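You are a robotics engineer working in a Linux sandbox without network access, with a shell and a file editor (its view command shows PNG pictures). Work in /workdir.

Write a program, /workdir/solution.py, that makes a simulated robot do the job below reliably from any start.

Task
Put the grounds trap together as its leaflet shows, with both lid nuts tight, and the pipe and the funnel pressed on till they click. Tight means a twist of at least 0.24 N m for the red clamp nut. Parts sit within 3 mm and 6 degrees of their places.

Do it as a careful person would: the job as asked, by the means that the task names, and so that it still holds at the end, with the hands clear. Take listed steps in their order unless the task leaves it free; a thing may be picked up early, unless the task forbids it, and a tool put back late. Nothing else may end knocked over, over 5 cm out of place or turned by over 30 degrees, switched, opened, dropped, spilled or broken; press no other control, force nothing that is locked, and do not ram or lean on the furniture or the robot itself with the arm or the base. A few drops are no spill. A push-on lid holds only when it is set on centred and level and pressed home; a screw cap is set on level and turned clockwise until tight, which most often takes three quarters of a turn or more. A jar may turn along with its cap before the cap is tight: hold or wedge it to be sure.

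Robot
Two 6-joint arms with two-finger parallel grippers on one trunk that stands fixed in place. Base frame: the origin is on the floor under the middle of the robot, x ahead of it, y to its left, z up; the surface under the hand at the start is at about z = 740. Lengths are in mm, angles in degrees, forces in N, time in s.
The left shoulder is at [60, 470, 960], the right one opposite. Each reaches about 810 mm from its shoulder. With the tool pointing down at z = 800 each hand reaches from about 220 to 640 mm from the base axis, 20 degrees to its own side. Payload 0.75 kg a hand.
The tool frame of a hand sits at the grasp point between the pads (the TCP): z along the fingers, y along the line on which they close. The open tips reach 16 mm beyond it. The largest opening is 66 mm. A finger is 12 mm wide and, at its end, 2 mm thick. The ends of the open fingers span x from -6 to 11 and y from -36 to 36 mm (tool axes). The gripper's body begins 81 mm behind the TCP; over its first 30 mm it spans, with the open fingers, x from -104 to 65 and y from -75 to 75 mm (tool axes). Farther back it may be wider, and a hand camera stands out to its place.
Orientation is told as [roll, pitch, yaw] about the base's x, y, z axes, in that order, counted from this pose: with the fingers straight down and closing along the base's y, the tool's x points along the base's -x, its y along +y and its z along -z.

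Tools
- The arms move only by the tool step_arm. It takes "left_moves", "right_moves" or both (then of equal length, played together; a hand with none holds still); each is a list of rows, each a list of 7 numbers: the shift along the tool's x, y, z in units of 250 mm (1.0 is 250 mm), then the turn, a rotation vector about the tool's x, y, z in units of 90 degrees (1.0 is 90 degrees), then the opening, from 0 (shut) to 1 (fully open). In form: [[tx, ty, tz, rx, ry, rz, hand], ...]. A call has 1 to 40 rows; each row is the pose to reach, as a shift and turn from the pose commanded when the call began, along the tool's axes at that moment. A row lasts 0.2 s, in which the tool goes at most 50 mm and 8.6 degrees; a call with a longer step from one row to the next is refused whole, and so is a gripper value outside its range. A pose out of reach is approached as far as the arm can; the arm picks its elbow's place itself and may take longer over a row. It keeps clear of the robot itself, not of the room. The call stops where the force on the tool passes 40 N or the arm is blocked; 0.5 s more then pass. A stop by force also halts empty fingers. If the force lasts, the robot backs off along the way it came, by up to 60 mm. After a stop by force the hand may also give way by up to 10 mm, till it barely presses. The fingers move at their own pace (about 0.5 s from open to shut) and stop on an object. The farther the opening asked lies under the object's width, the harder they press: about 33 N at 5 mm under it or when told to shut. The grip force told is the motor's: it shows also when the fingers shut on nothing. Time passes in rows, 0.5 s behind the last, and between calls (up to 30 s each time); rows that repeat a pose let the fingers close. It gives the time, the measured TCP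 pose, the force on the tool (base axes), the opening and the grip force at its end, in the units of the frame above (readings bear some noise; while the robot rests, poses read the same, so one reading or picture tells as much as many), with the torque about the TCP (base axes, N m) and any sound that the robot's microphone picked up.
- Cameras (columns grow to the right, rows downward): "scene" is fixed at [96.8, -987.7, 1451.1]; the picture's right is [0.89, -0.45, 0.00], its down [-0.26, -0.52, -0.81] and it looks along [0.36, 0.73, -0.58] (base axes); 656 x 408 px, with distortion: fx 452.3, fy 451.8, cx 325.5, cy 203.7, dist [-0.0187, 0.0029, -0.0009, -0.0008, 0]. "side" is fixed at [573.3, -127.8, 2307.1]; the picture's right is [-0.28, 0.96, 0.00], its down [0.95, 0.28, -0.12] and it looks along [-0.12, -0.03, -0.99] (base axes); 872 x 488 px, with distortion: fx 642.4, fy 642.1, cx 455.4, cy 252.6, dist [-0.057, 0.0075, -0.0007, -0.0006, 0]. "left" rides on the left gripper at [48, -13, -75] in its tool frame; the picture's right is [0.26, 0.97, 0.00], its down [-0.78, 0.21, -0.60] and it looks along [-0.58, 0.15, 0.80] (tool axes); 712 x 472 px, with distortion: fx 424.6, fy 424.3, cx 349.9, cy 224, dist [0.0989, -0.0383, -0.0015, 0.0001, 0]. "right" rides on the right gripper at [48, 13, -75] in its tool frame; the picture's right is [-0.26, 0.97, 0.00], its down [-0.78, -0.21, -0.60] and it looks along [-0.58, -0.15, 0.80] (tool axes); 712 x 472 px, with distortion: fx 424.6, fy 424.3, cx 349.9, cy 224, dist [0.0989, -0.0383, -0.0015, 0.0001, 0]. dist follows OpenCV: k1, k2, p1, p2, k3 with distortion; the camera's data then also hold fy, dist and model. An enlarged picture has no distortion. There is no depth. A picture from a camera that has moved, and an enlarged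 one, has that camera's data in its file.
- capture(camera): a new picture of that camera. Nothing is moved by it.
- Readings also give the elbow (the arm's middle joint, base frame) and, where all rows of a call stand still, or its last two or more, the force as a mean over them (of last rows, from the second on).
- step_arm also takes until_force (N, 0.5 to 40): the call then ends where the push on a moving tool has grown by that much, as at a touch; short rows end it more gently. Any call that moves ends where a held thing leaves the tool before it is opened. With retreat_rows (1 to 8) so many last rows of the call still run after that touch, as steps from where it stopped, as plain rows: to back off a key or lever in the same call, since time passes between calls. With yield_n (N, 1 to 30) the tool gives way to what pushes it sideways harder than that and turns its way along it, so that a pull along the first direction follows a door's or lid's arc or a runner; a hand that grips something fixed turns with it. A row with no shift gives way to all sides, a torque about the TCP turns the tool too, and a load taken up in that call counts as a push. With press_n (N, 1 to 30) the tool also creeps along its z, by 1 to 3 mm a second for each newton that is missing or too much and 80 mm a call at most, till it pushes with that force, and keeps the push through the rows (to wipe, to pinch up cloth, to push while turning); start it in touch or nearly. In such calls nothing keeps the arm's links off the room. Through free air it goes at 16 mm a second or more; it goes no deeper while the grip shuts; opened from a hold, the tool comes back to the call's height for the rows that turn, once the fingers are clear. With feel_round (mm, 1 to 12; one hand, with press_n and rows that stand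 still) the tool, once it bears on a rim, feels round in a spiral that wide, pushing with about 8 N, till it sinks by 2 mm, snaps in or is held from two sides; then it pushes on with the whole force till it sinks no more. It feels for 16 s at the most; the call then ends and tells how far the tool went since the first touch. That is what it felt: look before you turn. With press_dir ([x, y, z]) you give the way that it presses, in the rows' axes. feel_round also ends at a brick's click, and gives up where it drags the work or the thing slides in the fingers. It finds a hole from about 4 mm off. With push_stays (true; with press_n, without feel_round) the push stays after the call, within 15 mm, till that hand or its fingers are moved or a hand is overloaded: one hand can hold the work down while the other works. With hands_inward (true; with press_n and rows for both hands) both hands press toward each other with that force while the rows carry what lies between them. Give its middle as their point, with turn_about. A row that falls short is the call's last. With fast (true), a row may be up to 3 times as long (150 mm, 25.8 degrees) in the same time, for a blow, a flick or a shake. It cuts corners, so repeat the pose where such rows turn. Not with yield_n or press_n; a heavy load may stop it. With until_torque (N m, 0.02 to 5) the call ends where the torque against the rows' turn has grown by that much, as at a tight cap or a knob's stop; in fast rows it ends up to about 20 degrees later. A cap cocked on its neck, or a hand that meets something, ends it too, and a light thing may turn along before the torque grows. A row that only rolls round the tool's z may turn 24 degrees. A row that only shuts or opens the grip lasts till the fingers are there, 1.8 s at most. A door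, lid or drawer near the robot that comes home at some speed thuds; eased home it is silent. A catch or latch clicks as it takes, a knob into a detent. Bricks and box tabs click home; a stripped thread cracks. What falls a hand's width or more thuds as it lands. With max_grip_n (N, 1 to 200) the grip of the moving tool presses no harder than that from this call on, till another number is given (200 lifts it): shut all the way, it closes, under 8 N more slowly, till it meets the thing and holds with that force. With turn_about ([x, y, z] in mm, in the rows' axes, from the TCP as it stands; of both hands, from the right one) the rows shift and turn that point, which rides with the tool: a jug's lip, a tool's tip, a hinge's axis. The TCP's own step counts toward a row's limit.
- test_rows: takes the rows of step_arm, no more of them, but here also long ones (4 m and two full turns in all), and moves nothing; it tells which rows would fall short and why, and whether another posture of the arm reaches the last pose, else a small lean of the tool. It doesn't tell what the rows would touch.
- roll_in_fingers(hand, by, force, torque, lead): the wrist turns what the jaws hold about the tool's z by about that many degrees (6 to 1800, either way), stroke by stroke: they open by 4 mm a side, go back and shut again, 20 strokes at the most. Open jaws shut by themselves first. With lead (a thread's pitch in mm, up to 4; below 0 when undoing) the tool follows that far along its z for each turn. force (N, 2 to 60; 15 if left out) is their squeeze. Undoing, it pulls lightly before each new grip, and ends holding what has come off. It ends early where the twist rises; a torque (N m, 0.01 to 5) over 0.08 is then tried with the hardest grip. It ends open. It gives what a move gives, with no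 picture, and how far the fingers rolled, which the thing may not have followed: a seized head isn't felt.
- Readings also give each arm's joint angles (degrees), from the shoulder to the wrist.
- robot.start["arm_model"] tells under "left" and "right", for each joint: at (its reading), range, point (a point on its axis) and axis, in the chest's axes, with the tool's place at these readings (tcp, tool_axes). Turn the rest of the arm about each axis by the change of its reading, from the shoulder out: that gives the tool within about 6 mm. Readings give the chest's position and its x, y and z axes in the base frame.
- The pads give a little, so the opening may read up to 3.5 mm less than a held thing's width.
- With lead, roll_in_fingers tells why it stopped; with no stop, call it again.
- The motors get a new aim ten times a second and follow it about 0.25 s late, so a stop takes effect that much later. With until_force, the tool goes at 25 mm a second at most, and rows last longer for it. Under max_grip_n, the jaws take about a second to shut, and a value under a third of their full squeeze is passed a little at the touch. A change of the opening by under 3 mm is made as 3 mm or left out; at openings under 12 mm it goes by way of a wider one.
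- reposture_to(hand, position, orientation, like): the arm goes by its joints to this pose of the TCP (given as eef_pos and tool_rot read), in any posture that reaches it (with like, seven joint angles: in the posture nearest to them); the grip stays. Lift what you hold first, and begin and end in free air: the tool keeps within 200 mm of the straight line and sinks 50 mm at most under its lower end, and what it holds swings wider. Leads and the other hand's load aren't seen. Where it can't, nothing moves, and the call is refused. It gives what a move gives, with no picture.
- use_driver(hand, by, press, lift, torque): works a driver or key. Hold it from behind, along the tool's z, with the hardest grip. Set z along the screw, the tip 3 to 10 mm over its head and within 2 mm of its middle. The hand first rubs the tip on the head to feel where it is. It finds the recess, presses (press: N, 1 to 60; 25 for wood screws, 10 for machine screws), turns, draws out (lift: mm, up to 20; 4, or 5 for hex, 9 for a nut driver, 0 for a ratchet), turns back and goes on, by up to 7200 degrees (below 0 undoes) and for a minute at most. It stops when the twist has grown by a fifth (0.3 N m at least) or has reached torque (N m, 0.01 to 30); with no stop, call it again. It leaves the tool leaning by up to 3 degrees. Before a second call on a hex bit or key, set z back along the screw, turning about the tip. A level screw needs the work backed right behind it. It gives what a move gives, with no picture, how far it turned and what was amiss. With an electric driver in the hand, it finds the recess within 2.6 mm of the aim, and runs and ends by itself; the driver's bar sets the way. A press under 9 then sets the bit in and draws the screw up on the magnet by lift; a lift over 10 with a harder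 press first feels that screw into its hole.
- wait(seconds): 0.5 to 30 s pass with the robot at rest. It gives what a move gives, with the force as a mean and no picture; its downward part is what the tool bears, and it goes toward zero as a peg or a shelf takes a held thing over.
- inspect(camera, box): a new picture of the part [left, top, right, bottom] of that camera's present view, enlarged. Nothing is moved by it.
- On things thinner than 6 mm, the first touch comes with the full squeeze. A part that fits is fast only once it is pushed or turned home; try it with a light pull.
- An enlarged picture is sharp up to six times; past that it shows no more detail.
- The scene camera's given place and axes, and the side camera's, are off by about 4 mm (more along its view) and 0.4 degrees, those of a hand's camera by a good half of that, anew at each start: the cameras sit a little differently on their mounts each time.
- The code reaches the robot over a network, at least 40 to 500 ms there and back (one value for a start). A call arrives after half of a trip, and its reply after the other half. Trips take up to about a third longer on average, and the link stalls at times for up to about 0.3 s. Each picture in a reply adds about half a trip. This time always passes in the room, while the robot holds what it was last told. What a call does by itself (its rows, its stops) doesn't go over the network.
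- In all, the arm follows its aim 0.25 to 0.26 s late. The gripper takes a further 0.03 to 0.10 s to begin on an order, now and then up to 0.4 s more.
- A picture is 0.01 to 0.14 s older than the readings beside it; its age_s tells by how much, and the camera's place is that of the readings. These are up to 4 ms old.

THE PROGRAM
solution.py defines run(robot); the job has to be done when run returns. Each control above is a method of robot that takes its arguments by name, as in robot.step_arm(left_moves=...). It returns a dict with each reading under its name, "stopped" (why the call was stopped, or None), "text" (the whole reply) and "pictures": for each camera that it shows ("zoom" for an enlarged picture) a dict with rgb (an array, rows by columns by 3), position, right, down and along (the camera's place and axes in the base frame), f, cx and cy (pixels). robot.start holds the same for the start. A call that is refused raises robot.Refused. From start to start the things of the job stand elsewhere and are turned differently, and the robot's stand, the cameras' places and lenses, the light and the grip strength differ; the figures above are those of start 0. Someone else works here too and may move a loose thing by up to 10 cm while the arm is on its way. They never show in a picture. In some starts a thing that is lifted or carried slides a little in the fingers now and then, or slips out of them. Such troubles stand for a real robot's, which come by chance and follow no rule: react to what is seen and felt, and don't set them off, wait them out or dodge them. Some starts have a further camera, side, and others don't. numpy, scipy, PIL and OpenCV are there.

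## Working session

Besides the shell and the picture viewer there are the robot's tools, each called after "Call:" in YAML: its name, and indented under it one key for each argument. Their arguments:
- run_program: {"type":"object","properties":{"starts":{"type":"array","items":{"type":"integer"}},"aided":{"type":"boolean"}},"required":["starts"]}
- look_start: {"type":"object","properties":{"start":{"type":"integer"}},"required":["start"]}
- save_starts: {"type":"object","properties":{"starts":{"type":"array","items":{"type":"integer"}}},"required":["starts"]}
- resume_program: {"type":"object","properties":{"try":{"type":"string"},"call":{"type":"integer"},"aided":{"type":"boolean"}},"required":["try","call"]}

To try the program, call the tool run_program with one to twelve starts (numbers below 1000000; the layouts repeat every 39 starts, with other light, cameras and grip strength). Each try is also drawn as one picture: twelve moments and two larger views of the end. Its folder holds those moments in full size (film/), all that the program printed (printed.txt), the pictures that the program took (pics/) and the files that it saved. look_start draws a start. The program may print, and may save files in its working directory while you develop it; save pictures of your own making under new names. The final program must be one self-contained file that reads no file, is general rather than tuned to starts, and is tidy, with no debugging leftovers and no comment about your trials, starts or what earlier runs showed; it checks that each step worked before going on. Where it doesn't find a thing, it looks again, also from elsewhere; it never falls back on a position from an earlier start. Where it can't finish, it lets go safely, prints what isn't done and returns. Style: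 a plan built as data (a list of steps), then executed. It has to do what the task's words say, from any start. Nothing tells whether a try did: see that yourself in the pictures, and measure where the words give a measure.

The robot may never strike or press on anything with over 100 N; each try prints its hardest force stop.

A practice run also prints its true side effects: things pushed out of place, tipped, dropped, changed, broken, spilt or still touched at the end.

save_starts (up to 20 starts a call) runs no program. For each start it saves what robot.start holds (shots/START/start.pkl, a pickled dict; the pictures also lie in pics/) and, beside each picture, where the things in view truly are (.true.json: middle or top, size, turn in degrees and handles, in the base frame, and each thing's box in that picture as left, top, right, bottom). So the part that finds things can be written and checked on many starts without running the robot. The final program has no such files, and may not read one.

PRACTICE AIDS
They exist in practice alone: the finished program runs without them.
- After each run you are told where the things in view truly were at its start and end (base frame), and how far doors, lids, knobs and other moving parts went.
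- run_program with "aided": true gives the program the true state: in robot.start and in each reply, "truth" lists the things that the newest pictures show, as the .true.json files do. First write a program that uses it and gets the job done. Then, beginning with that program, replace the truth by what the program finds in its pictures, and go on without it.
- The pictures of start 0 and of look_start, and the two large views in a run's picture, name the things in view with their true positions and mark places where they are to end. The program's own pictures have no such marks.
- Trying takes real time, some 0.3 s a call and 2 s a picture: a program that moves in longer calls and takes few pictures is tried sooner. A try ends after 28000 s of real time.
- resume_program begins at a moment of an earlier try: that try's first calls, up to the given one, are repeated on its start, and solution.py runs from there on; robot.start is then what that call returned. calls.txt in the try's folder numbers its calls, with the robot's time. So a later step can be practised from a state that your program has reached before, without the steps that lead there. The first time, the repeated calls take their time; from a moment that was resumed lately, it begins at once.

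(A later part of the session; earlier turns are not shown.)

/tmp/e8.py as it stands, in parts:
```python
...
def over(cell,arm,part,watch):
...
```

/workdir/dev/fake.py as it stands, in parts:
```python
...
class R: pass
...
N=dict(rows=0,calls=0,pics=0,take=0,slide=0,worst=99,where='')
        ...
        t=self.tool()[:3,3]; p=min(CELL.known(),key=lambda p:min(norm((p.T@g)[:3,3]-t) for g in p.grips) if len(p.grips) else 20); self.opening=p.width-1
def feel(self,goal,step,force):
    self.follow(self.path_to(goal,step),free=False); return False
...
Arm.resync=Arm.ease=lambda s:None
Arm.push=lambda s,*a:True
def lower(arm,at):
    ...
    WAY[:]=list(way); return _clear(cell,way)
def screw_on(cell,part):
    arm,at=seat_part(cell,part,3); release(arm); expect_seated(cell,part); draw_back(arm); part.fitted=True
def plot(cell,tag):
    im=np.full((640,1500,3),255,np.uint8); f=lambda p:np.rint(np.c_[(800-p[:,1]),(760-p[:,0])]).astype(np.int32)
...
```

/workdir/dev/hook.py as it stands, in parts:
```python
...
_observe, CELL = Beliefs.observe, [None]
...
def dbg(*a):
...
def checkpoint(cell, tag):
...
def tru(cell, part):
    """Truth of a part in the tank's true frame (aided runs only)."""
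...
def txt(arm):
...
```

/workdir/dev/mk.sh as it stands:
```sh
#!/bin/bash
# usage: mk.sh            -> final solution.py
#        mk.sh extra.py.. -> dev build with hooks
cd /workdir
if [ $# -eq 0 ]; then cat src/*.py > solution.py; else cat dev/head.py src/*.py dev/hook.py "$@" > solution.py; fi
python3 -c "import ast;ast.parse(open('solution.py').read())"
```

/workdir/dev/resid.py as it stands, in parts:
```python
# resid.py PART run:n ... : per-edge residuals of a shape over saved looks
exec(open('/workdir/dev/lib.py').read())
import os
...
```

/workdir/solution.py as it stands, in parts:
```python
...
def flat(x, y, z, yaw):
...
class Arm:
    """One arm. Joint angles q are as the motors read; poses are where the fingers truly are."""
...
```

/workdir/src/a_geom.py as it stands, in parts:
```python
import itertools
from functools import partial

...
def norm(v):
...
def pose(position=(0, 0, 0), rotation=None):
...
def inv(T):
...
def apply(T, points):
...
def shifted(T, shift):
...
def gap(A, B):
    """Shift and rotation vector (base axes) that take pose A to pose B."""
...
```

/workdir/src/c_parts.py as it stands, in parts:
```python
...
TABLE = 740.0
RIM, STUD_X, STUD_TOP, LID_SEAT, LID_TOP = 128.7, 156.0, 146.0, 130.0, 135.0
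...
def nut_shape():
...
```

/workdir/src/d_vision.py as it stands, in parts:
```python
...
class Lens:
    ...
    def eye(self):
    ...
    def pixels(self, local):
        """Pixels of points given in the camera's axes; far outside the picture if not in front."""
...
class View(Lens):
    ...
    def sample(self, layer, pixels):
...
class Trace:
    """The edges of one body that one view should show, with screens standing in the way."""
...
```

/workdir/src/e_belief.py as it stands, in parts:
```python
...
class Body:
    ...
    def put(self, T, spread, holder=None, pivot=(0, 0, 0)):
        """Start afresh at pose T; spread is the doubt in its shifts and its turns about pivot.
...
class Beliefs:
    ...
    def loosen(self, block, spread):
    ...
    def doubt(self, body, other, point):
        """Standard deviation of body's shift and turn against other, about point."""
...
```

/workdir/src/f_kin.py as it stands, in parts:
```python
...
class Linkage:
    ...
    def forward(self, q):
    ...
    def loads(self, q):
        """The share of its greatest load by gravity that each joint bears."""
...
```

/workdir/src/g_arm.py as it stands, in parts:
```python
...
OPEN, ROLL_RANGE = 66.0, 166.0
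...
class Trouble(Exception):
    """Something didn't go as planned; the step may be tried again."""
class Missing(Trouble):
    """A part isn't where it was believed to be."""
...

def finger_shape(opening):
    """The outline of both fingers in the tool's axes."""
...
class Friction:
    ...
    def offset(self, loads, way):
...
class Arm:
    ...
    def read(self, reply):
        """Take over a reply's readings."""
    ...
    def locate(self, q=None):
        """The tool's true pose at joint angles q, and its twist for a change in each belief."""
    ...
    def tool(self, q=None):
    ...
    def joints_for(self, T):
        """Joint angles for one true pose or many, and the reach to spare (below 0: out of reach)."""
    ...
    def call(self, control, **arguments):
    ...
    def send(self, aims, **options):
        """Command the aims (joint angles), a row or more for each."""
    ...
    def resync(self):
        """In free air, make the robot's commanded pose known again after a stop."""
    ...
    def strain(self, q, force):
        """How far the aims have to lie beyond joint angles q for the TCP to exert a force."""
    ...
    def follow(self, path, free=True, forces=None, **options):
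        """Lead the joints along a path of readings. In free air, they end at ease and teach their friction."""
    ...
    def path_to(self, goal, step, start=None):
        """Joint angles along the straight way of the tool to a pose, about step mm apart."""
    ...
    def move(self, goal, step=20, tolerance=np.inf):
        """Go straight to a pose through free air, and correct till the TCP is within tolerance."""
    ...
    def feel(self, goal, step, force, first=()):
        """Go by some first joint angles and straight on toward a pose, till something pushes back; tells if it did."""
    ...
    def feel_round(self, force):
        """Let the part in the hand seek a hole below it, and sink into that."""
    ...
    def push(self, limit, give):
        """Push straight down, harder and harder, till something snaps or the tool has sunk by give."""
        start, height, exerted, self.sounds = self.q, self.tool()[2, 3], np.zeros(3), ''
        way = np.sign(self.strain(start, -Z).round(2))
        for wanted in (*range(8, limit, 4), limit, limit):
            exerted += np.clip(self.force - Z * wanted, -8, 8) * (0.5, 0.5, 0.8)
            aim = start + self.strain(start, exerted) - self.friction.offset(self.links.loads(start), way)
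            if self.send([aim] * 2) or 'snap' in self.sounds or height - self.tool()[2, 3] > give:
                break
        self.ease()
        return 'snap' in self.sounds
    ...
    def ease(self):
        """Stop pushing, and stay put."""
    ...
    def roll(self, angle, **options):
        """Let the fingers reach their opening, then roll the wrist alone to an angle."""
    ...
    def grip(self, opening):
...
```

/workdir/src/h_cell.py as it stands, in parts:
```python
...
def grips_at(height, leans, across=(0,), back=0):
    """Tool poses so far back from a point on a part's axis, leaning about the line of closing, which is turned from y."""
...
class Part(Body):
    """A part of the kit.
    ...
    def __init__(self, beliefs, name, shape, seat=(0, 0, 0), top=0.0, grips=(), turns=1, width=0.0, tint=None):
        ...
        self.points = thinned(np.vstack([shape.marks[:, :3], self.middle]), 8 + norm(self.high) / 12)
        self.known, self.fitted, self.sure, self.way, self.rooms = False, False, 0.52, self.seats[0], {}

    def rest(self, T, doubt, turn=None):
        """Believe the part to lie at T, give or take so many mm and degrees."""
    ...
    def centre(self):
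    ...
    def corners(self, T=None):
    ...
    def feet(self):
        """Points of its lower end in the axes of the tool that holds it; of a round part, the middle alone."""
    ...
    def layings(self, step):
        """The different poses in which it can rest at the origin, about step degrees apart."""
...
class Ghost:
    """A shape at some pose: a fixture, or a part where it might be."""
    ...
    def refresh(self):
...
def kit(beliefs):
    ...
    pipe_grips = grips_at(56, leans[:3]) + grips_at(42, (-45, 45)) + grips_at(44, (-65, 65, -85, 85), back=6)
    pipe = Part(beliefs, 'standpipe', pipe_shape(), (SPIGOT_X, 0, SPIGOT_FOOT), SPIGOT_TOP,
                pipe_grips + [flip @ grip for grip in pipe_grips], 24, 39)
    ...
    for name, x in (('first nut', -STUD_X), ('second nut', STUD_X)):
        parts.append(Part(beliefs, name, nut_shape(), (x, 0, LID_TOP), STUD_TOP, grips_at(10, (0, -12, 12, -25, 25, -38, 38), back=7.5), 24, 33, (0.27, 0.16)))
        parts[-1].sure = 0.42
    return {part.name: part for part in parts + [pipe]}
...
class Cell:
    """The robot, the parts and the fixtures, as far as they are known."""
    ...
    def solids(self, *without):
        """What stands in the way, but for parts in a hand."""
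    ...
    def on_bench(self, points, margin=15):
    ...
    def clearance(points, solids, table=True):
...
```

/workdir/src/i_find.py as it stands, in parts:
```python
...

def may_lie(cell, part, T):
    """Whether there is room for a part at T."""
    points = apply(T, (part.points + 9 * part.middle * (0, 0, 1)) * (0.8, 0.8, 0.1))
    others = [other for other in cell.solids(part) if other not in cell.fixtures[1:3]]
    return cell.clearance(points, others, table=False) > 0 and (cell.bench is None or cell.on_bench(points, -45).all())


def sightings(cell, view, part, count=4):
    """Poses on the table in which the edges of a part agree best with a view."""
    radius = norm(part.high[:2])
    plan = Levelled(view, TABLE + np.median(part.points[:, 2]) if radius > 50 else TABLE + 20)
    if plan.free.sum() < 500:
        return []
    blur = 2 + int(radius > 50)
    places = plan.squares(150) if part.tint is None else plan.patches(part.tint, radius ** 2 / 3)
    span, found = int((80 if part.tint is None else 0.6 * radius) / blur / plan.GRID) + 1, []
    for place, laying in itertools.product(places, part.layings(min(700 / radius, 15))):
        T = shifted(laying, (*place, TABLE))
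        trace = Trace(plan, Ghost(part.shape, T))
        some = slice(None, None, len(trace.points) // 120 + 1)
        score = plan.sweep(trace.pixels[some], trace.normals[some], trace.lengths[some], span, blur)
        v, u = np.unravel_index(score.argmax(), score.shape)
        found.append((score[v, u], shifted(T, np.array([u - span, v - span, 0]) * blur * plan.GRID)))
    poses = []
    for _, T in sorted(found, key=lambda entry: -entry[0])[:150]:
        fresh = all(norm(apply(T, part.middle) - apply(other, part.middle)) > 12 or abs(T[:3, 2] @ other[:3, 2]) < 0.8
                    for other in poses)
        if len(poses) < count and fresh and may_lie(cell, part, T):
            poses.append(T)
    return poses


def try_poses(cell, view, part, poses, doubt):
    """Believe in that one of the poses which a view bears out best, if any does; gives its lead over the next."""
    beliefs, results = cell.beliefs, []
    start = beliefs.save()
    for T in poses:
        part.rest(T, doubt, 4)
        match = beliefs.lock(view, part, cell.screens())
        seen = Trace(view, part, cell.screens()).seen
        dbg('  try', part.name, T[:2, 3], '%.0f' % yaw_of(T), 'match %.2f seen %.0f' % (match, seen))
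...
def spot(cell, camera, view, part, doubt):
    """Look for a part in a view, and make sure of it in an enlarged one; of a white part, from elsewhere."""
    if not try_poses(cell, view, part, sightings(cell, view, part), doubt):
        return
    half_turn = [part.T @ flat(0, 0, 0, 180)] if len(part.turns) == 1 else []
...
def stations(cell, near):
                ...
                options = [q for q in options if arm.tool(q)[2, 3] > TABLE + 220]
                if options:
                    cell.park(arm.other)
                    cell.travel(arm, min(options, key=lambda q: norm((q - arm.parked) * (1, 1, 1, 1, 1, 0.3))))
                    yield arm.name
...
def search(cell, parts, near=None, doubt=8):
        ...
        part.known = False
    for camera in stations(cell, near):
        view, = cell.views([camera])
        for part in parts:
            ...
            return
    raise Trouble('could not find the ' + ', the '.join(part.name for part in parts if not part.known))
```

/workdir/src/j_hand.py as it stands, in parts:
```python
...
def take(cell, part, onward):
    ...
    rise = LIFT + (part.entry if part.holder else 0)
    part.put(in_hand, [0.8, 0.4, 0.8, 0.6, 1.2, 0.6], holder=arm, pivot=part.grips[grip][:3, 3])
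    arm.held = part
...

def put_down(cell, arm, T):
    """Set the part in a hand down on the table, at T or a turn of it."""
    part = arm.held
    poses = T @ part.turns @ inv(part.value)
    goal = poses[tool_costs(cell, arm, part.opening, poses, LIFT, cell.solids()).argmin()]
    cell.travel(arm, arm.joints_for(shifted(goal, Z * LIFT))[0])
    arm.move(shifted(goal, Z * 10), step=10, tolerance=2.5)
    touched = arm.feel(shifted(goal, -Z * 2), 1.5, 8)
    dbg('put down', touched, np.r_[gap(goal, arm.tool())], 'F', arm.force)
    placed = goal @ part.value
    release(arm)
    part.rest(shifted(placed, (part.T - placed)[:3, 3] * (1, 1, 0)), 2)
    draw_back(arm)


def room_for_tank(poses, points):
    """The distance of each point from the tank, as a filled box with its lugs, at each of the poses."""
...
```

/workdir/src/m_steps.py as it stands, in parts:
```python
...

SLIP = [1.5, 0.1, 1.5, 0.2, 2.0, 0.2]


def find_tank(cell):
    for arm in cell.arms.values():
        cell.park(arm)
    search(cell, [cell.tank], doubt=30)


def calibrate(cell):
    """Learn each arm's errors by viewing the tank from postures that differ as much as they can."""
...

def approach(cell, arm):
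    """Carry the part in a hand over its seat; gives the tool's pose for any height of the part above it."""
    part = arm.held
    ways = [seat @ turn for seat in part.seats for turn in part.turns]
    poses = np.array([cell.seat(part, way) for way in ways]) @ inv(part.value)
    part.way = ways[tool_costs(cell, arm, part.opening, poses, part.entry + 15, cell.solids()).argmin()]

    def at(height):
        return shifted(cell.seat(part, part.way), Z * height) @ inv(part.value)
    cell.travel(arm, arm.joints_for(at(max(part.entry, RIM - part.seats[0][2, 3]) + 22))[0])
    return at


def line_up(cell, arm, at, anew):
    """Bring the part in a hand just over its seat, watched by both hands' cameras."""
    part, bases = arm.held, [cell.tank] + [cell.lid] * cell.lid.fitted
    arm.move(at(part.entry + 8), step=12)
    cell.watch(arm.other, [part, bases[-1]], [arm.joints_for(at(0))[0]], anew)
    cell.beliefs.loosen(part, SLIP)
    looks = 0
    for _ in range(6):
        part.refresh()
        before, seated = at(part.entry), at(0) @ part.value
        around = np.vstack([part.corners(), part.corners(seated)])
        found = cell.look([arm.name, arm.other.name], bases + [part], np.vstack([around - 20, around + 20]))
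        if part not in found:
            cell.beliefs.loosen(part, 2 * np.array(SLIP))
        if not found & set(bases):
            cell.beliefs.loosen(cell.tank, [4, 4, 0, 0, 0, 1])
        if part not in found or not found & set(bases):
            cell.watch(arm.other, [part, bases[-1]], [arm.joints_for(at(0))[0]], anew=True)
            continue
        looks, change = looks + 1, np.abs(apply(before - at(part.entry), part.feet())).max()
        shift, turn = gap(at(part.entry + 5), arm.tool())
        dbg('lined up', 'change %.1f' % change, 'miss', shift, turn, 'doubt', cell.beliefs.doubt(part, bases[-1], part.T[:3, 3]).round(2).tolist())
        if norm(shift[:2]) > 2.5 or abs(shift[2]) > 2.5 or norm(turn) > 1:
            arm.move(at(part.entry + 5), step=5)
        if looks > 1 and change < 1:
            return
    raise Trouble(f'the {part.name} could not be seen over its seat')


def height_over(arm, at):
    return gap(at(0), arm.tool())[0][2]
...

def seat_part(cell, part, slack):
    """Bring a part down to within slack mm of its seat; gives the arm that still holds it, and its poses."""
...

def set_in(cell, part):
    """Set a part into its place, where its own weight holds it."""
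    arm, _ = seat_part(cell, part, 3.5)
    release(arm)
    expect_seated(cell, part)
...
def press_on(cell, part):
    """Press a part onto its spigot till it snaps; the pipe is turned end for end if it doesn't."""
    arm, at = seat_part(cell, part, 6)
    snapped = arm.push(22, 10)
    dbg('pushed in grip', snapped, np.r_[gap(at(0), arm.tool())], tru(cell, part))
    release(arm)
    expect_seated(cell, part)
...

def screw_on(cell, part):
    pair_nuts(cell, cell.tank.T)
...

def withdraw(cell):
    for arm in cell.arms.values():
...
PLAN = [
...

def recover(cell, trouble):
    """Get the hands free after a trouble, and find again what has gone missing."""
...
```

```bash
cd /workdir && cat > dev/ed.py <<'E'
def sub(path, old, new):
    path='/workdir/src/'+path if '/' not in path else path
    s=open(path).read()
    assert s.count(old)==1, (path, old, s.count(old))
    open(path,'w').write(s.replace(old,new))
def between(path, a, b, new):
    """replace from the start of a up to (not including) b"""
    path='/workdir/src/'+path
    s=open(path).read(); assert s.count(a)==1,(a,s.count(a)); i=s.index(a); j=s.index(b,i+1) if b else len(s)
    open(path,'w').write(s[:i]+new+s[j:])
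E
python3 - <<'E'
import sys; sys.path.insert(0,'/workdir/dev')
from ed import *
sub('h_cell.py','''        parts.append(Part(beliefs, name, nut_shape(), (x, 0, LID_TOP), STUD_TOP, grips_at(10, (0, -12, 12, -25, 25, -38, 38), back=7.5), 24, 33, (0.27, 0.16)))
''','''        parts.append(Part(beliefs, name, nut_shape(), (x, 0, LID_TOP), STUD_TOP, nut_grips, 24, 33, (0.27, 0.16)))
''')
sub('h_cell.py','''    pipe = Part(beliefs, 'standpipe',''','''    nut_grips = grips_at(10, (0,), back=7.5) + grips_at(10, (-12, 12, -25, 25, -38, 38), back=9)
    pipe = Part(beliefs, 'standpipe',''')
sub('h_cell.py','''        self.known, self.fitted, self.sure, self.way, self.rooms = False, False, 0.52, self.seats[0], {}
''','''        self.known, self.fitted, self.sure, self.rooms = False, False, 0.52, {}
        self.way, self.taken_from = self.seats[0], None
''')
between('i_find.py','def may_lie','def try_poses','''def may_lie(cell, part, T):
    """Whether a part can rest at T: on the bench or the lid, and off the other parts."""
    points = apply(T, 0.8 * part.points + 0.2 * part.middle)
    points[:, 2] = part.corners(T)[:, 2].min() + 2
    others = [other for other in cell.solids(part, cell.fixtures[0]) if getattr(other, 'holder', None) is not part]
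    others = [other for other in others if other not in cell.fixtures[1:2 if 'baffle' in part.name else 1] + cell.fixtures[2:3]]
    if points[0, 2] > TABLE + RIM:
        borne = cell.clearance(points.mean(0, keepdims=True) - 5 * Z, [cell.lid]) < 0
    else:
        borne = cell.bench is None or cell.on_bench(points, -45).all()
    return borne and cell.clearance(points, others, table=False) > 0


def sightings(cell, view, part, floor, count=4):
    """Poses on a level floor in which the edges of a part agree best with a view."""
    radius = norm(part.high[:2])
    plan = Levelled(view, floor + (np.median(part.points[:, 2]) if radius > 50 else 20))
    if plan.free.sum() < 500:
        return []
    blur = 2 + int(radius > 50)
    places = plan.squares(150) if part.tint is None else plan.patches(part.tint, radius ** 2 / 3)
    span, found = int((80 if part.tint is None else 0.6 * radius) / blur / plan.GRID) + 1, []
    for place, laying in itertools.product(places, part.layings(min(700 / radius, 15))):
        T = shifted(laying, (*place, floor))
        trace = Trace(plan, Ghost(part.shape, T))
        some = slice(None, None, len(trace.points) // 120 + 1)
        score = plan.sweep(trace.pixels[some], trace.normals[some], trace.lengths[some], span, blur)
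        v, u = np.unravel_index(score.argmax(), score.shape)
        found.append((score[v, u], shifted(T, np.array([u - span, v - span, 0]) * blur * plan.GRID)))
    poses = []
    for _, T in sorted(found, key=lambda entry: -entry[0])[:150]:
        fresh = all(norm(apply(T, part.middle) - apply(other, part.middle)) > 12 or abs(T[:3, 2] @ other[:3, 2]) < 0.8
                    for other in poses)
        if len(poses) < count and fresh and may_lie(cell, part, T) and looks_plain(view, part, T):
            poses.append(T)
    return poses


def looks_plain(view, part, T):
    """Whether a part without a tint shows no colour at T."""
    colours = view.sample(view.tones, view.project(apply(T, 0.6 * part.points + 0.4 * part.middle)))[:, 1:]
    return part.tint is not None or np.median(np.linalg.norm(colours, axis=1)) < 0.11


''')
sub('i_find.py','''    if not try_poses(cell, view, part, sightings(cell, view, part), doubt):
''','''    floors = [TABLE] + [TABLE + LID_TOP] * (cell.lid.fitted and part.tint is not None)
    if not try_poses(cell, view, part, [T for floor in floors for T in sightings(cell, view, part, floor)], doubt):
''')
sub('i_find.py','''    for camera in stations(cell, near):
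''','''    for camera in stations(cell, near) if parts else ():
''')
sub('i_find.py','''            return
    raise Trouble('could not find the ' + ', the '.join(part.name for part in parts if not part.known))
''','''            break
    if not all(part.known for part in parts):
        raise Trouble('could not find the ' + ', the '.join(part.name for part in parts if not part.known))
''')
sub('i_find.py','''                if options:
                    cell.park(arm.other)
''','''                if options and (cell.bench is None or cell.on_bench(target, -60)):
                    cell.park(arm.other)
                    arm.asked = OPEN
''')
sub('j_hand.py','''    part.put(in_hand, [0.8,''','''    part.taken_from = part.T
    part.put(in_hand, [0.8,''')
between('j_hand.py','def put_down','def room_for_tank','''def put_down(cell, arm, T):
    """Set the part in a hand down at T or a turn of it."""
    part = arm.held
    poses, hover = T @ part.turns @ inv(part.value), 28 if 'baffle' in part.name else 10
    goal = poses[tool_costs(cell, arm, part.opening, poses, LIFT, cell.solids()).argmin()]
    cell.travel(arm, arm.joints_for(shifted(goal, Z * LIFT))[0])
    arm.move(shifted(goal, Z * hover), step=10, tolerance=2.5)
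    touched = arm.feel(shifted(goal, -Z * 2), 1.5, 8)
    dbg('put down', touched, np.r_[gap(goal, arm.tool())], 'F', arm.force)
    placed = goal @ part.value
    release(arm)
    part.rest(shifted(placed, (part.T - placed)[:3, 3] * (1, 1, 0)), 2)
    draw_back(arm)


''')
between('m_steps.py','def approach','def height_over','''def approach(cell, arm):
    """Carry the part in a hand over its seat; gives the tool's pose for any height of the part above it."""
    part = arm.held
    ways = [seat @ turn for seat in part.seats for turn in part.turns]
    poses = np.array([cell.seat(part, way) for way in ways]) @ inv(part.value)
    costs = tool_costs(cell, arm, part.opening, poses, part.entry + 15, cell.solids())
    if np.isinf(costs.min()):
        raise Trouble(f'the {part.name} cannot be fitted in this grip')
    if 'nut' in part.name:
        costs += np.abs(arm.joints_for(poses)[0][:, 5] + ROLL_RANGE - 25) / 15
    part.way = ways[costs.argmin()]

    def at(height):
        return shifted(cell.seat(part, part.way), Z * height) @ inv(part.value)
    cell.travel(arm, arm.joints_for(at(max(part.entry, RIM - part.seats[0][2, 3]) + 22))[0])
    return at


def bases(cell):
    """The parts that tell where the seats are."""
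    return [cell.tank] + [cell.lid] * cell.lid.fitted


def look_at_seat(cell, part, margin):
    """Look at a part and its seat with both hands' cameras; gives the parts that were found."""
    part.refresh()
    around = np.vstack([part.corners(), part.corners(cell.seat(part, part.way))])
    return cell.look(cell.arms, bases(cell) + [part], np.vstack([around - margin, around + margin]))


def line_up(cell, arm, at, anew):
    """Bring the part in a hand just over its seat, watched by both hands' cameras."""
    part, seated = arm.held, arm.joints_for(at(0))[0]
    sweep = [seated + np.eye(6)[5] * roll for roll in (range(0, 360, 60) if 'nut' in part.name else [0])]
    watch = partial(cell.watch, arm.other, [part, bases(cell)[-1]], sweep)
    arm.move(at(part.entry + 8), step=12)
    watch(anew)
    cell.beliefs.loosen(part, SLIP)
    cell.beliefs.loosen(cell.tank, NUDGE)
    looks = 0
    for _ in range(6):
        part.refresh()
        before, found = at(part.entry), look_at_seat(cell, part, 20)
        if part not in found:
            cell.beliefs.loosen(part, 2 * SLIP)
        if not found & set(bases(cell)):
            cell.beliefs.loosen(cell.tank, 8 * NUDGE)
        if part not in found or found == {part}:
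            watch(True)
            continue
        looks, change = looks + 1, np.abs(apply(before - at(part.entry), part.feet())).max()
        shift, turn = gap(at(part.entry + 5), arm.tool())
        dbg('lined up', 'change %.1f' % change, 'miss', shift, turn, 'doubt', cell.beliefs.doubt(part, bases(cell)[-1], part.T[:3, 3]).round(2).tolist())
        if norm(shift[:2]) > 2.5 or abs(shift[2]) > 2.5 or norm(turn) > 1:
            arm.move(at(part.entry + 5), step=5)
        if looks > 1 and change < 1:
            return
    if not found & set(bases(cell)):
        raise Missing(cell.tank)
    raise Trouble(f'the {part.name} could not be seen over its seat')


''')
between('m_steps.py','def seat_part','def set_in','''def settles(cell, arm, at):
    """Lower the part in a hand, feeling round if it bears on a rim; tells whether it has come to its seat."""
    part, height = arm.held, lower(arm, at)
    slack = 6 if len(part.turns) > 2 else 3.5
    dbg('lowered', part.name, np.r_[gap(at(0), arm.tool())], 'F', arm.force, tru(cell, part))
    if height > slack and part.entry < 30:
        arm.feel_round(10)
        dbg('felt', part.name, np.r_[gap(at(0), arm.tool())], 'F', arm.force, txt(arm), tru(cell, part))
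    return height_over(arm, at) < slack


def catches(cell, arm, at):
    """Set the nut in a hand on its stud and give it a first turn; tells whether it has caught the thread."""
    part = arm.held
    lower(arm, at)
    dbg('lowered', part.name, np.r_[gap(at(0), arm.tool())], 'F', arm.force, tru(cell, part))
    arm.feel_round(10)
    dbg('felt', part.name, np.r_[gap(at(0), arm.tool())], 'F', arm.force, txt(arm), tru(cell, part))
    start, jammed = arm.q[5], arm.roll(ROLL_RANGE, press_n=4, until_torque=SNUG)
    dbg('first turn', '%.0f %.0f' % (start, arm.q[5]), arm.tool()[:3, 3] - at(0)[:3, 3], 'F', arm.force, arm.torque.round(2).tolist(), txt(arm), tru(cell, part))
    cell.beliefs.loosen(part, SLIP)
    seen = part in look_at_seat(cell, part, 20)
    off = gap(cell.seat(part, part.way), part.T)[0]
    dbg('nut seen', seen, off)
    if jammed or seen and (off[2] > part.entry - 1.7 or norm(off[:2]) > 3):
        arm.roll(max(start - 20, -ROLL_RANGE))
        return False
    return True


def seat_part(cell, part, goes_in):
    """Fetch a part and offer it to its seat till it goes in; gives the arm that still holds it."""
    arm = holder_of(cell, part) or fetch(cell, part)
    checkpoint(cell, 'holding ' + part.name)
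    at = approach(cell, arm)
    for tries in range(5):
        line_up(cell, arm, at, tries > 0)
        if goes_in(cell, arm, at):
            return arm
        arm.ease()
        arm.follow(arm.path_to(shifted(arm.tool(), Z * (part.entry + 18 - height_over(arm, at))), 5), free=False)
        arm.resync()
    raise Trouble(f'the {part.name} does not go into its place')


def expect_seated(cell, part, slack=1.0):
    """Believe a part to be in its seat, give or take the play that it has there."""
    play, lean = 2.5 if part.name == 'basket' else 1, 1.5 if 'baffle' in part.name else 0.3
    seat = inv(cell.tank.locate()[0]) @ cell.seat(part, part.way)
    part.put(seat, slack * np.array([play, play, 0.5, lean, lean, play / 2]), cell.tank, part.middle)


def seen_in_seat(cell, arm, part):
    """Look for a part at its seat, if need be from elsewhere and with more leeway."""
    arm.grip(OPEN)
    for tries in range(4):
        expect_seated(cell, part, 1 if tries < 2 else 5)
        if tries:
            cell.watch((arm, arm.other)[tries % 2], [part], anew=True)
        if part in look_at_seat(cell, part, 40):
            return True
    return False


def confirm(cell, arm, part):
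    """Make sure by eye that a part sits in its place."""
    if not seen_in_seat(cell, arm, part):
        raise Missing(part, 'is not in its place')
    seat = cell.seat(part, part.way)
    off, turn = part.centre() - apply(seat, part.middle), gap(seat, part.T)[1]
    dbg('confirm', part.name, inv(seat)[:3, :3] @ off, turn, tru(cell, part))
    if norm(off[:2]) > (2.2 if part.name == 'basket' else 4) or off[2] > 2.2 or norm(turn[:2] if len(part.turns) > 2 else turn) > 4:
        raise Trouble(f'the {part.name} sits {norm(off):.1f} mm off its place')
    part.fitted = True


''')
sub('m_steps.py','''    arm, _ = seat_part(cell, part, 3.5)
''','''    arm = seat_part(cell, part, settles)
''')
sub('m_steps.py','''    arm, at = seat_part(cell, part, 6)
    snapped = arm.push(22, 10)
    dbg('pushed in grip', snapped, np.r_[gap(at(0), arm.tool())], tru(cell, part))
''','''    for arm in cell.arms.values():
        arm.sounds = ''
    arm = seat_part(cell, part, settles)
    snapped = arm.push(22, 10)
    dbg('pushed in grip', snapped, tru(cell, part))
''')
sub('g_arm.py','''        start, height, exerted, self.sounds = self.q, self.tool()[2, 3], np.zeros(3), ''
        way = np.sign(self.strain(start, -Z).round(2))
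        for wanted in (*range(8, limit, 4), limit, limit):
            exerted += np.clip(self.force - Z * wanted, -8, 8) * (0.5, 0.5, 0.8)
            aim = start + self.strain(start, exerted) - self.friction.offset(self.links.loads(start), way)
            if self.send([aim] * 2) or 'snap' in self.sounds or height - self.tool()[2, 3] > give:
                break
''','''        start, height, exerted = self.q, self.tool()[2, 3], np.zeros(3)
        way = np.sign(self.strain(start, -Z).round(2))
        for wanted in (*range(8, limit, 4), limit, limit):
            exerted += np.clip(self.force - Z * wanted, -8, 8) * (0.5, 0.5, 0.8)
            aim = start + self.strain(start, exerted) - self.friction.offset(self.links.loads(start), way)
            if 'snap' in self.sounds or height - self.tool()[2, 3] > give or self.send([aim] * 2):
                break
''')
sub('m_steps.py','''    for arm in cell.arms.values():
        arm.sounds = ''
    arm = seat_part(cell, part, settles)
''','''    arm = seat_part(cell, part, settles)
''')
sub('m_steps.py','''    part, height = arm.held, lower(arm, at)
    slack = 6 if len(part.turns) > 2 else 3.5
''','''    part, arm.sounds = arm.held, ''
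    height, slack = lower(arm, at), 6 if len(part.turns) > 2 else 3.5
''')
between('m_steps.py','def screw_on','def withdraw','''def straddle(cell, arm, part):
    """Set the open fingers round a nut on its stud, with the wrist rolled all the way back."""
    q = arm.joints_for(cell.seat(part, part.way) @ part.grips[0] @ pose(-2 * Z))[0]
    q[5], arm.asked = -ROLL_RANGE, part.opening
    goal = arm.tool(q)
    if norm(gap(goal, arm.tool())[0]) > 20:
        cell.park(arm.other)
        cell.travel(arm, arm.joints_for(backed(goal, STANDOFF))[0])
        arm.move(backed(goal, 30), tolerance=2.5)
    arm.roll(-ROLL_RANGE, max_grip_n=200)
    shift, turn = gap(goal, arm.tool())
    if norm(shift * (1, 1, 0.8)) > 2.2 or norm(turn[:2]) > 1.5:
        arm.resync()
        arm.move(goal, step=8, tolerance=1.2)
    dbg('straddle', shift, turn, np.r_[gap(goal, arm.tool())])


def wind(cell, arm, part):
    """Run a nut down its stud in a light grip, then tighten it; tells whether the twist was reached."""
    for _ in range(7):
        straddle(cell, arm, part)
        arm.asked = 0
        snug = arm.roll(ROLL_RANGE, max_grip_n=9, until_torque=SNUG)
        dbg('stroke', 't%.0f' % arm.reply['time'], '%.0f' % arm.q[5], arm.opening, 'F', arm.force, arm.torque.round(2).tolist(), txt(arm), tru(cell, part))
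        if arm.opening < part.width - 7:
            raise Missing(part, 'is not on its stud')
        if snug:
            break
    for _ in range(3):
        straddle(cell, arm, part)
        arm.call(cell.robot.roll_in_fingers, hand=arm.name, by=720, force=15, torque=TIGHT, lead=PITCH)
        arm.commanded, arm.in_step, stopped = arm.links.forward(arm.q), False, arm.reply['stopped']
        dbg('rolled', 't%.0f' % arm.reply['time'], arm.opening, arm.torque.round(2).tolist(), txt(arm), tru(cell, part))
        if stopped and 'torque' in stopped:
            return True
    return False


def screw_on(cell, part):
    if part.holder is cell.tank:
        arm = list(cell.arms.values())[seat_costs(cell, part).min(1).argmin()]
    else:
        pair_nuts(cell, cell.tank.T)
        arm = seat_part(cell, part, catches)
        release(arm)
        expect_seated(cell, part)
        checkpoint(cell, 'nut on stud')
    tight = wind(cell, arm, part)
    draw_back(arm)
    if not tight:
        raise Trouble(f'the {part.name} does not come tight')
    confirm(cell, arm, part)


''')
sub('m_steps.py','''SLIP = [1.5, 0.1, 1.5, 0.2, 2.0, 0.2]
''','''SLIP = np.array([1.5, 0.1, 1.5, 0.2, 2.0, 0.2])  # how far a part may have slid in the fingers
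NUDGE = np.array([0.6, 0.6, 0, 0, 0, 0.15])  # and the tank on the bench
PITCH, SNUG, TIGHT = 1.25, 0.15, 0.35  # mm, N m, N m
''')
between('m_steps.py','def recover',None,'''def free_hands(cell):
    """Take the empty hands out of whatever they are in."""
    for arm in cell.arms.values():
        if not arm.held:
            if arm.asked == 0:
                arm.grip(arm.opening + 16)
            if cell.hand_clearance(arm, arm.tool(), OPEN, cell.solids()) < 10:
                draw_back(arm)
        arm.resync()


def put_back(cell):
    for arm in cell.arms.values():
        if arm.held:
            put_down(cell, arm, arm.held.taken_from)


def find_again(cell, part):
    """Find a part that has gone missing: in its seat if it was last over the tank, else on the bench."""
    tank, last = cell.tank, part.centre()
    arm = min(cell.arms.values(), key=lambda arm: norm(arm.tool()[:3, 3] - last))
    if part is tank or room_for_tank(tank.T[None], last[None]) > 0 or not seen_in_seat(cell, arm, part):
        search(cell, [part], np.r_[last[:2], TABLE], 30 if cell.bench is None else 8)


def recover(cell, trouble, tries):
    """Prepare for another try; if troubles go on, put down what is held and look the bench over."""
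    free_hands(cell)
    if isinstance(trouble, Missing):
        find_again(cell, trouble.part)
    if cell.bench is not None:
        if tries == 3:
            put_back(cell)
            search(cell, loose_parts(cell))
        find_parts(cell)
        if np.isinf(job_costs(cell, cell.tank.T[None])[0]):
            put_back(cell)
            bring_tank(cell)


def carry_out(cell, step, part):
    """Do one step, trying again after troubles; tells whether it got done."""
    trouble = None
    for tries in range(6):
        try:
            if trouble:
                recover(cell, trouble, tries)
            step(cell, *[cell.parts[part]] if part else [])
            return True
        except TROUBLES as problem:
            trouble = problem
            print(problem)
            dbg('TROUBLE', repr(problem), '' if isinstance(problem, Trouble) else _tb.format_exc())
    return False


def let_go(cell):
    """Put down what is held, and take the hands away, as far as that can be done."""
    for action in (free_hands, put_back, free_hands, withdraw):
        with contextlib.suppress(*TROUBLES):
            action(cell)


def run(robot):
    cell = Cell(robot)
    for index, (_, step, part) in enumerate(PLAN):
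        if not carry_out(cell, step, part):
            let_go(cell)
            print('Not done:', '; '.join(title for title, _, _ in PLAN[index:]))
            return
    print('The grounds trap is put together.')
''')
sub('g_arm.py','''def finger_shape(opening):''','''TROUBLES = (Trouble, ValueError, IndexError)  # the last two: a reckoning came to nothing


def finger_shape(opening):''')
sub('a_geom.py','import itertools\n','import contextlib\nimport itertools\n')
E
cat dev/head.py
```

```text
import sys as _sys, types as _types
__name__ = 'sol'
_m = _sys.modules['sol'] = _types.ModuleType('sol')
def _get(n, _g=globals()):
    if n in _g: return _g[n]
    raise AttributeError(n)
_m.__getattr__ = _get
```

```bash
cd /workdir && python3 - <<'E'
import sys; sys.path.insert(0,'/workdir/dev')
from ed import *
sub('j_hand.py','''    part.taken_from = part.T
''','''    part.taken_from = part.taken_from if part.holder else part.T
''')
E
cat > dev/x_nut.py <<'E'

_settles, OFFS = settles, [flat(2.5, 0, 0, 0), flat(0, -2.5, 0, 0), flat(0, 1.2, 0, 0.6)]
def settles(cell, arm, at):
    part = arm.held
    if part.name == 'lid' and OFFS:
        off = OFFS.pop(0)
        ok = _settles(cell, arm, lambda h: at(h) @ part.value @ off @ inv(part.value))
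        dbg('OFFSET TEST', off[:2, 3], ok, 't%.0f' % arm.reply['time'])
        return False
    return _settles(cell, arm, at)


PLAN[2:] = [('find', find_parts, None), ('lid', set_in, 'lid'), ('n1', screw_on, 'first nut'), ('n2', screw_on, 'second nut')]
E
dev/mk.sh dev/x_nut.py && python3 -m pyflakes solution.py 2>/dev/null | head
```

```text
(no output)
```

```bash
cd /workdir && python3 - <<'E'
import sys; sys.path.insert(0,'/workdir/dev')
from ed import *
f='/workdir/dev/fake.py'
sub(f,'''def feel(self,goal,step,force):''','''def roll(self,angle,**o):
    self.q=self.q.copy(); self.q[5]=angle; self.opening=32; N['calls']+=1; N['rows']+=15
    for r in range(0,360,45):
        c=CELL.arm_clearance(self,self.q+np.eye(6)[5]*r)
        if c<N['worst']: N['worst']=c; N['where']='roll'
def call(self,*a,**k): self.reply={'stopped':'torque','time':0}
Arm.roll,Arm.call=roll,call
R.roll_in_fingers=None
def feel(self,goal,step,force):''')
sub(f,'''def screw_on(cell,part):
    arm,at=seat_part(cell,part,3); release(arm); expect_seated(cell,part); draw_back(arm); part.fitted=True
''','')
sub(f,'''Arm.push=lambda s,*a:True''','''Arm.push=Arm.feel_round=lambda s,*a:True''')
E
OMP_NUM_THREADS=1 timeout 200 python3 dev/fake.py 33 v 2>&1 | cut -c1-200 | tail -42
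```

```text
    stroke t0 166 32 F [ 0.4 -0.1 -0.3] [-0.02, -0.01, 0.02]  
    straddle [ 0.  0. -2.] [ 0. -0. -0.] [ 0.  0. -2.  0. -0. -0.]
    stroke t0 166 32 F [ 0.4 -0.1 -0.3] [-0.02, -0.01, 0.02]  
    straddle [ 0.  0. -2.] [ 0. -0. -0.] [ 0.  0. -2.  0. -0. -0.]
    stroke t0 166 32 F [ 0.4 -0.1 -0.3] [-0.02, -0.01, 0.02]  
    straddle [ 0.  0. -2.] [ 0. -0. -0.] [ 0.  0. -2.  0. -0. -0.]
    rolled t0 32 [-0.02, -0.01, 0.02]  
    confirm first nut [ 0. -0. -0.] [ 0.  0. -0.] 
tighten the second nut 25s
    grasp second nut right 0 14 miss [-0. -0.  0. -0.  0.  0.] open 32 cost 9.0
    lined up change 0.0 miss [0. 0. 3.] [-0.  0.  0.] doubt [22.92, 19.01, 18.69, 4.02, 3.0, 5.77]
    lined up change 0.0 miss [ 0.  0. -0.] [-0.  0.  0.] doubt [22.94, 19.06, 18.67, 4.02, 2.99, 5.77]
    lowered second nut [ 0. -0. -0. -0.  0.  0.] F [-0.3 -0.1  0.1] 
    felt second nut [ 0. -0. -0. -0.  0.  0.] F [-0.3 -0.1  0.1]  
    first turn -40 166 [ 0. -0. -0.] F [-0.3 -0.1  0.1] [0.01, -0.02, 0.01]  
    nut seen True [ 0.  0. -0.]
    straddle [ 0.  0. -2.] [ 0. -0.  0.] [ 0.  0. -2.  0. -0.  0.]
    stroke t0 166 32 F [-0.3 -0.1  0.1] [0.01, -0.02, 0.01]  
    straddle [ 0.  0. -2.] [ 0. -0.  0.] [ 0.  0. -2.  0. -0.  0.]
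    stroke t0 166 32 F [-0.3 -0.1  0.1] [0.01, -0.02, 0.01]  
    straddle [ 0.  0. -2.] [ 0. -0.  0.] [ 0.  0. -2.  0. -0.  0.]
    stroke t0 166 32 F [-0.3 -0.1  0.1] [0.01, -0.02, 0.01]  
    straddle [ 0.  0. -2.] [ 0. -0.  0.] [ 0.  0. -2.  0. -0.  0.]
    stroke t0 166 32 F [-0.3 -0.1  0.1] [0.01, -0.02, 0.01]  
    straddle [ 0.  0. -2.] [ 0. -0.  0.] [ 0.  0. -2.  0. -0.  0.]
    stroke t0 166 32 F [-0.3 -0.1  0.1] [0.01, -0.02, 0.01]  
    straddle [ 0.  0. -2.] [ 0. -0.  0.] [ 0.  0. -2.  0. -0.  0.]
    stroke t0 166 32 F [-0.3 -0.1  0.1] [0.01, -0.02, 0.01]  
    straddle [ 0.  0. -2.] [ 0. -0.  0.] [ 0.  0. -2.  0. -0.  0.]
    stroke t0 166 32 F [-0.3 -0.1  0.1] [0.01, -0.02, 0.01]  
    straddle [ 0.  0. -2.] [ 0. -0.  0.] [ 0.  0. -2.  0. -0.  0.]
    rolled t0 32 [0.01, -0.02, 0.01]  
    confirm second nut [-0. -0. -0.] [ 0.  0. -0.] 
press the funnel on 26s
    grasp funnel left 0 0 miss [-0.  0.  0.  0.  0. -0.] open 55 cost 3.5
    lined up change 0.0 miss [ 0. -0.  3.] [ 0. -0.  0.] doubt [22.44, 19.68, 21.87, 4.19, 2.9, 5.71]
    lined up change 0.0 miss [ 0. -0.  0.] [ 0. -0.  0.] doubt [22.45, 19.73, 21.86, 4.19, 2.9, 5.71]
    lowered funnel [-0.  0.  0.  0.  0. -0.] F [ 0.4 -0.1 -0.3] 
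    pushed in grip True 
    pressed True 
take the hands away 27s
33 ok rows 2299 calls 207 pics 64 takes 12 (clear 4) slides 2 arms 34 take cpu 27 [305. -14.] -89 maxcost 15
```

```bash
cd /workdir && python3 - <<'E'
import sys; sys.path.insert(0,'/workdir/dev')
from ed import *
sub('m_steps.py','''+ ROLL_RANGE - 25) / 15''','''+ ROLL_RANGE - 25)''')
E
dev/mk.sh dev/x_nut.py
```

```text
(no output)
```

Call:
run_program:
  starts: [111]
  aided: true

```text
start 111: the program ran to its end; ended at 724 s after 234 calls; force stops 0; side effects: none; picture: runs/033_start111/film.png
truly, at the start (base frame, mm): grounds trap tank middle [431.0, -79.0, 813.0], turned -97.0 degrees; white baffle middle [470.0, 147.0, 811.0], turned -90.0 degrees; orange baffle middle [470.0, 203.0, 811.0], turned -90.0 degrees; strainer basket middle [506.0, 312.0, 780.0], turned -77.0 degrees; trap lid middle [396.0, -389.0, 758.0], turned 8.0 degrees; white standpipe middle [261.0, -145.0, 759.0], turned 125.0 degrees; red clamp nut middle [255.0, -66.0, 748.0], turned -98.0 degrees; red clamp nut middle [284.0, -228.0, 748.0], turned -55.0 degrees; blue inlet funnel middle [288.0, 328.0, 765.0], turned 93.0 degrees; trap leaflet middle [727.0, -328.0, 873.0], turned -93.0 degrees
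truly, at the end (base frame, mm): grounds trap tank middle [433.0, -78.0, 813.0], turned -98.0 degrees; white baffle middle [470.0, 147.0, 811.0], turned -90.0 degrees; orange baffle middle [470.0, 203.0, 811.0], turned -90.0 degrees; strainer basket middle [506.0, 312.0, 780.0], turned -77.0 degrees; trap lid middle [435.0, -77.0, 888.0], turned -98.0 degrees; white standpipe middle [261.0, -145.0, 759.0], turned 125.0 degrees; red clamp nut middle [455.0, 77.0, 883.0], turned 179.0 degrees; red clamp nut middle [412.0, -232.0, 883.0], turned -71.0 degrees; blue inlet funnel middle [288.0, 328.0, 765.0], turned 93.0 degrees; trap leaflet middle [727.0, -328.0, 873.0], turned -93.0 degrees
truly, parts that move: brown mailer left inner wall turns from 90 (shut) to 0 (open) degrees: 0 at the start, 0 to 0 on the way, 0 at the end
The grounds trap is put together.
```

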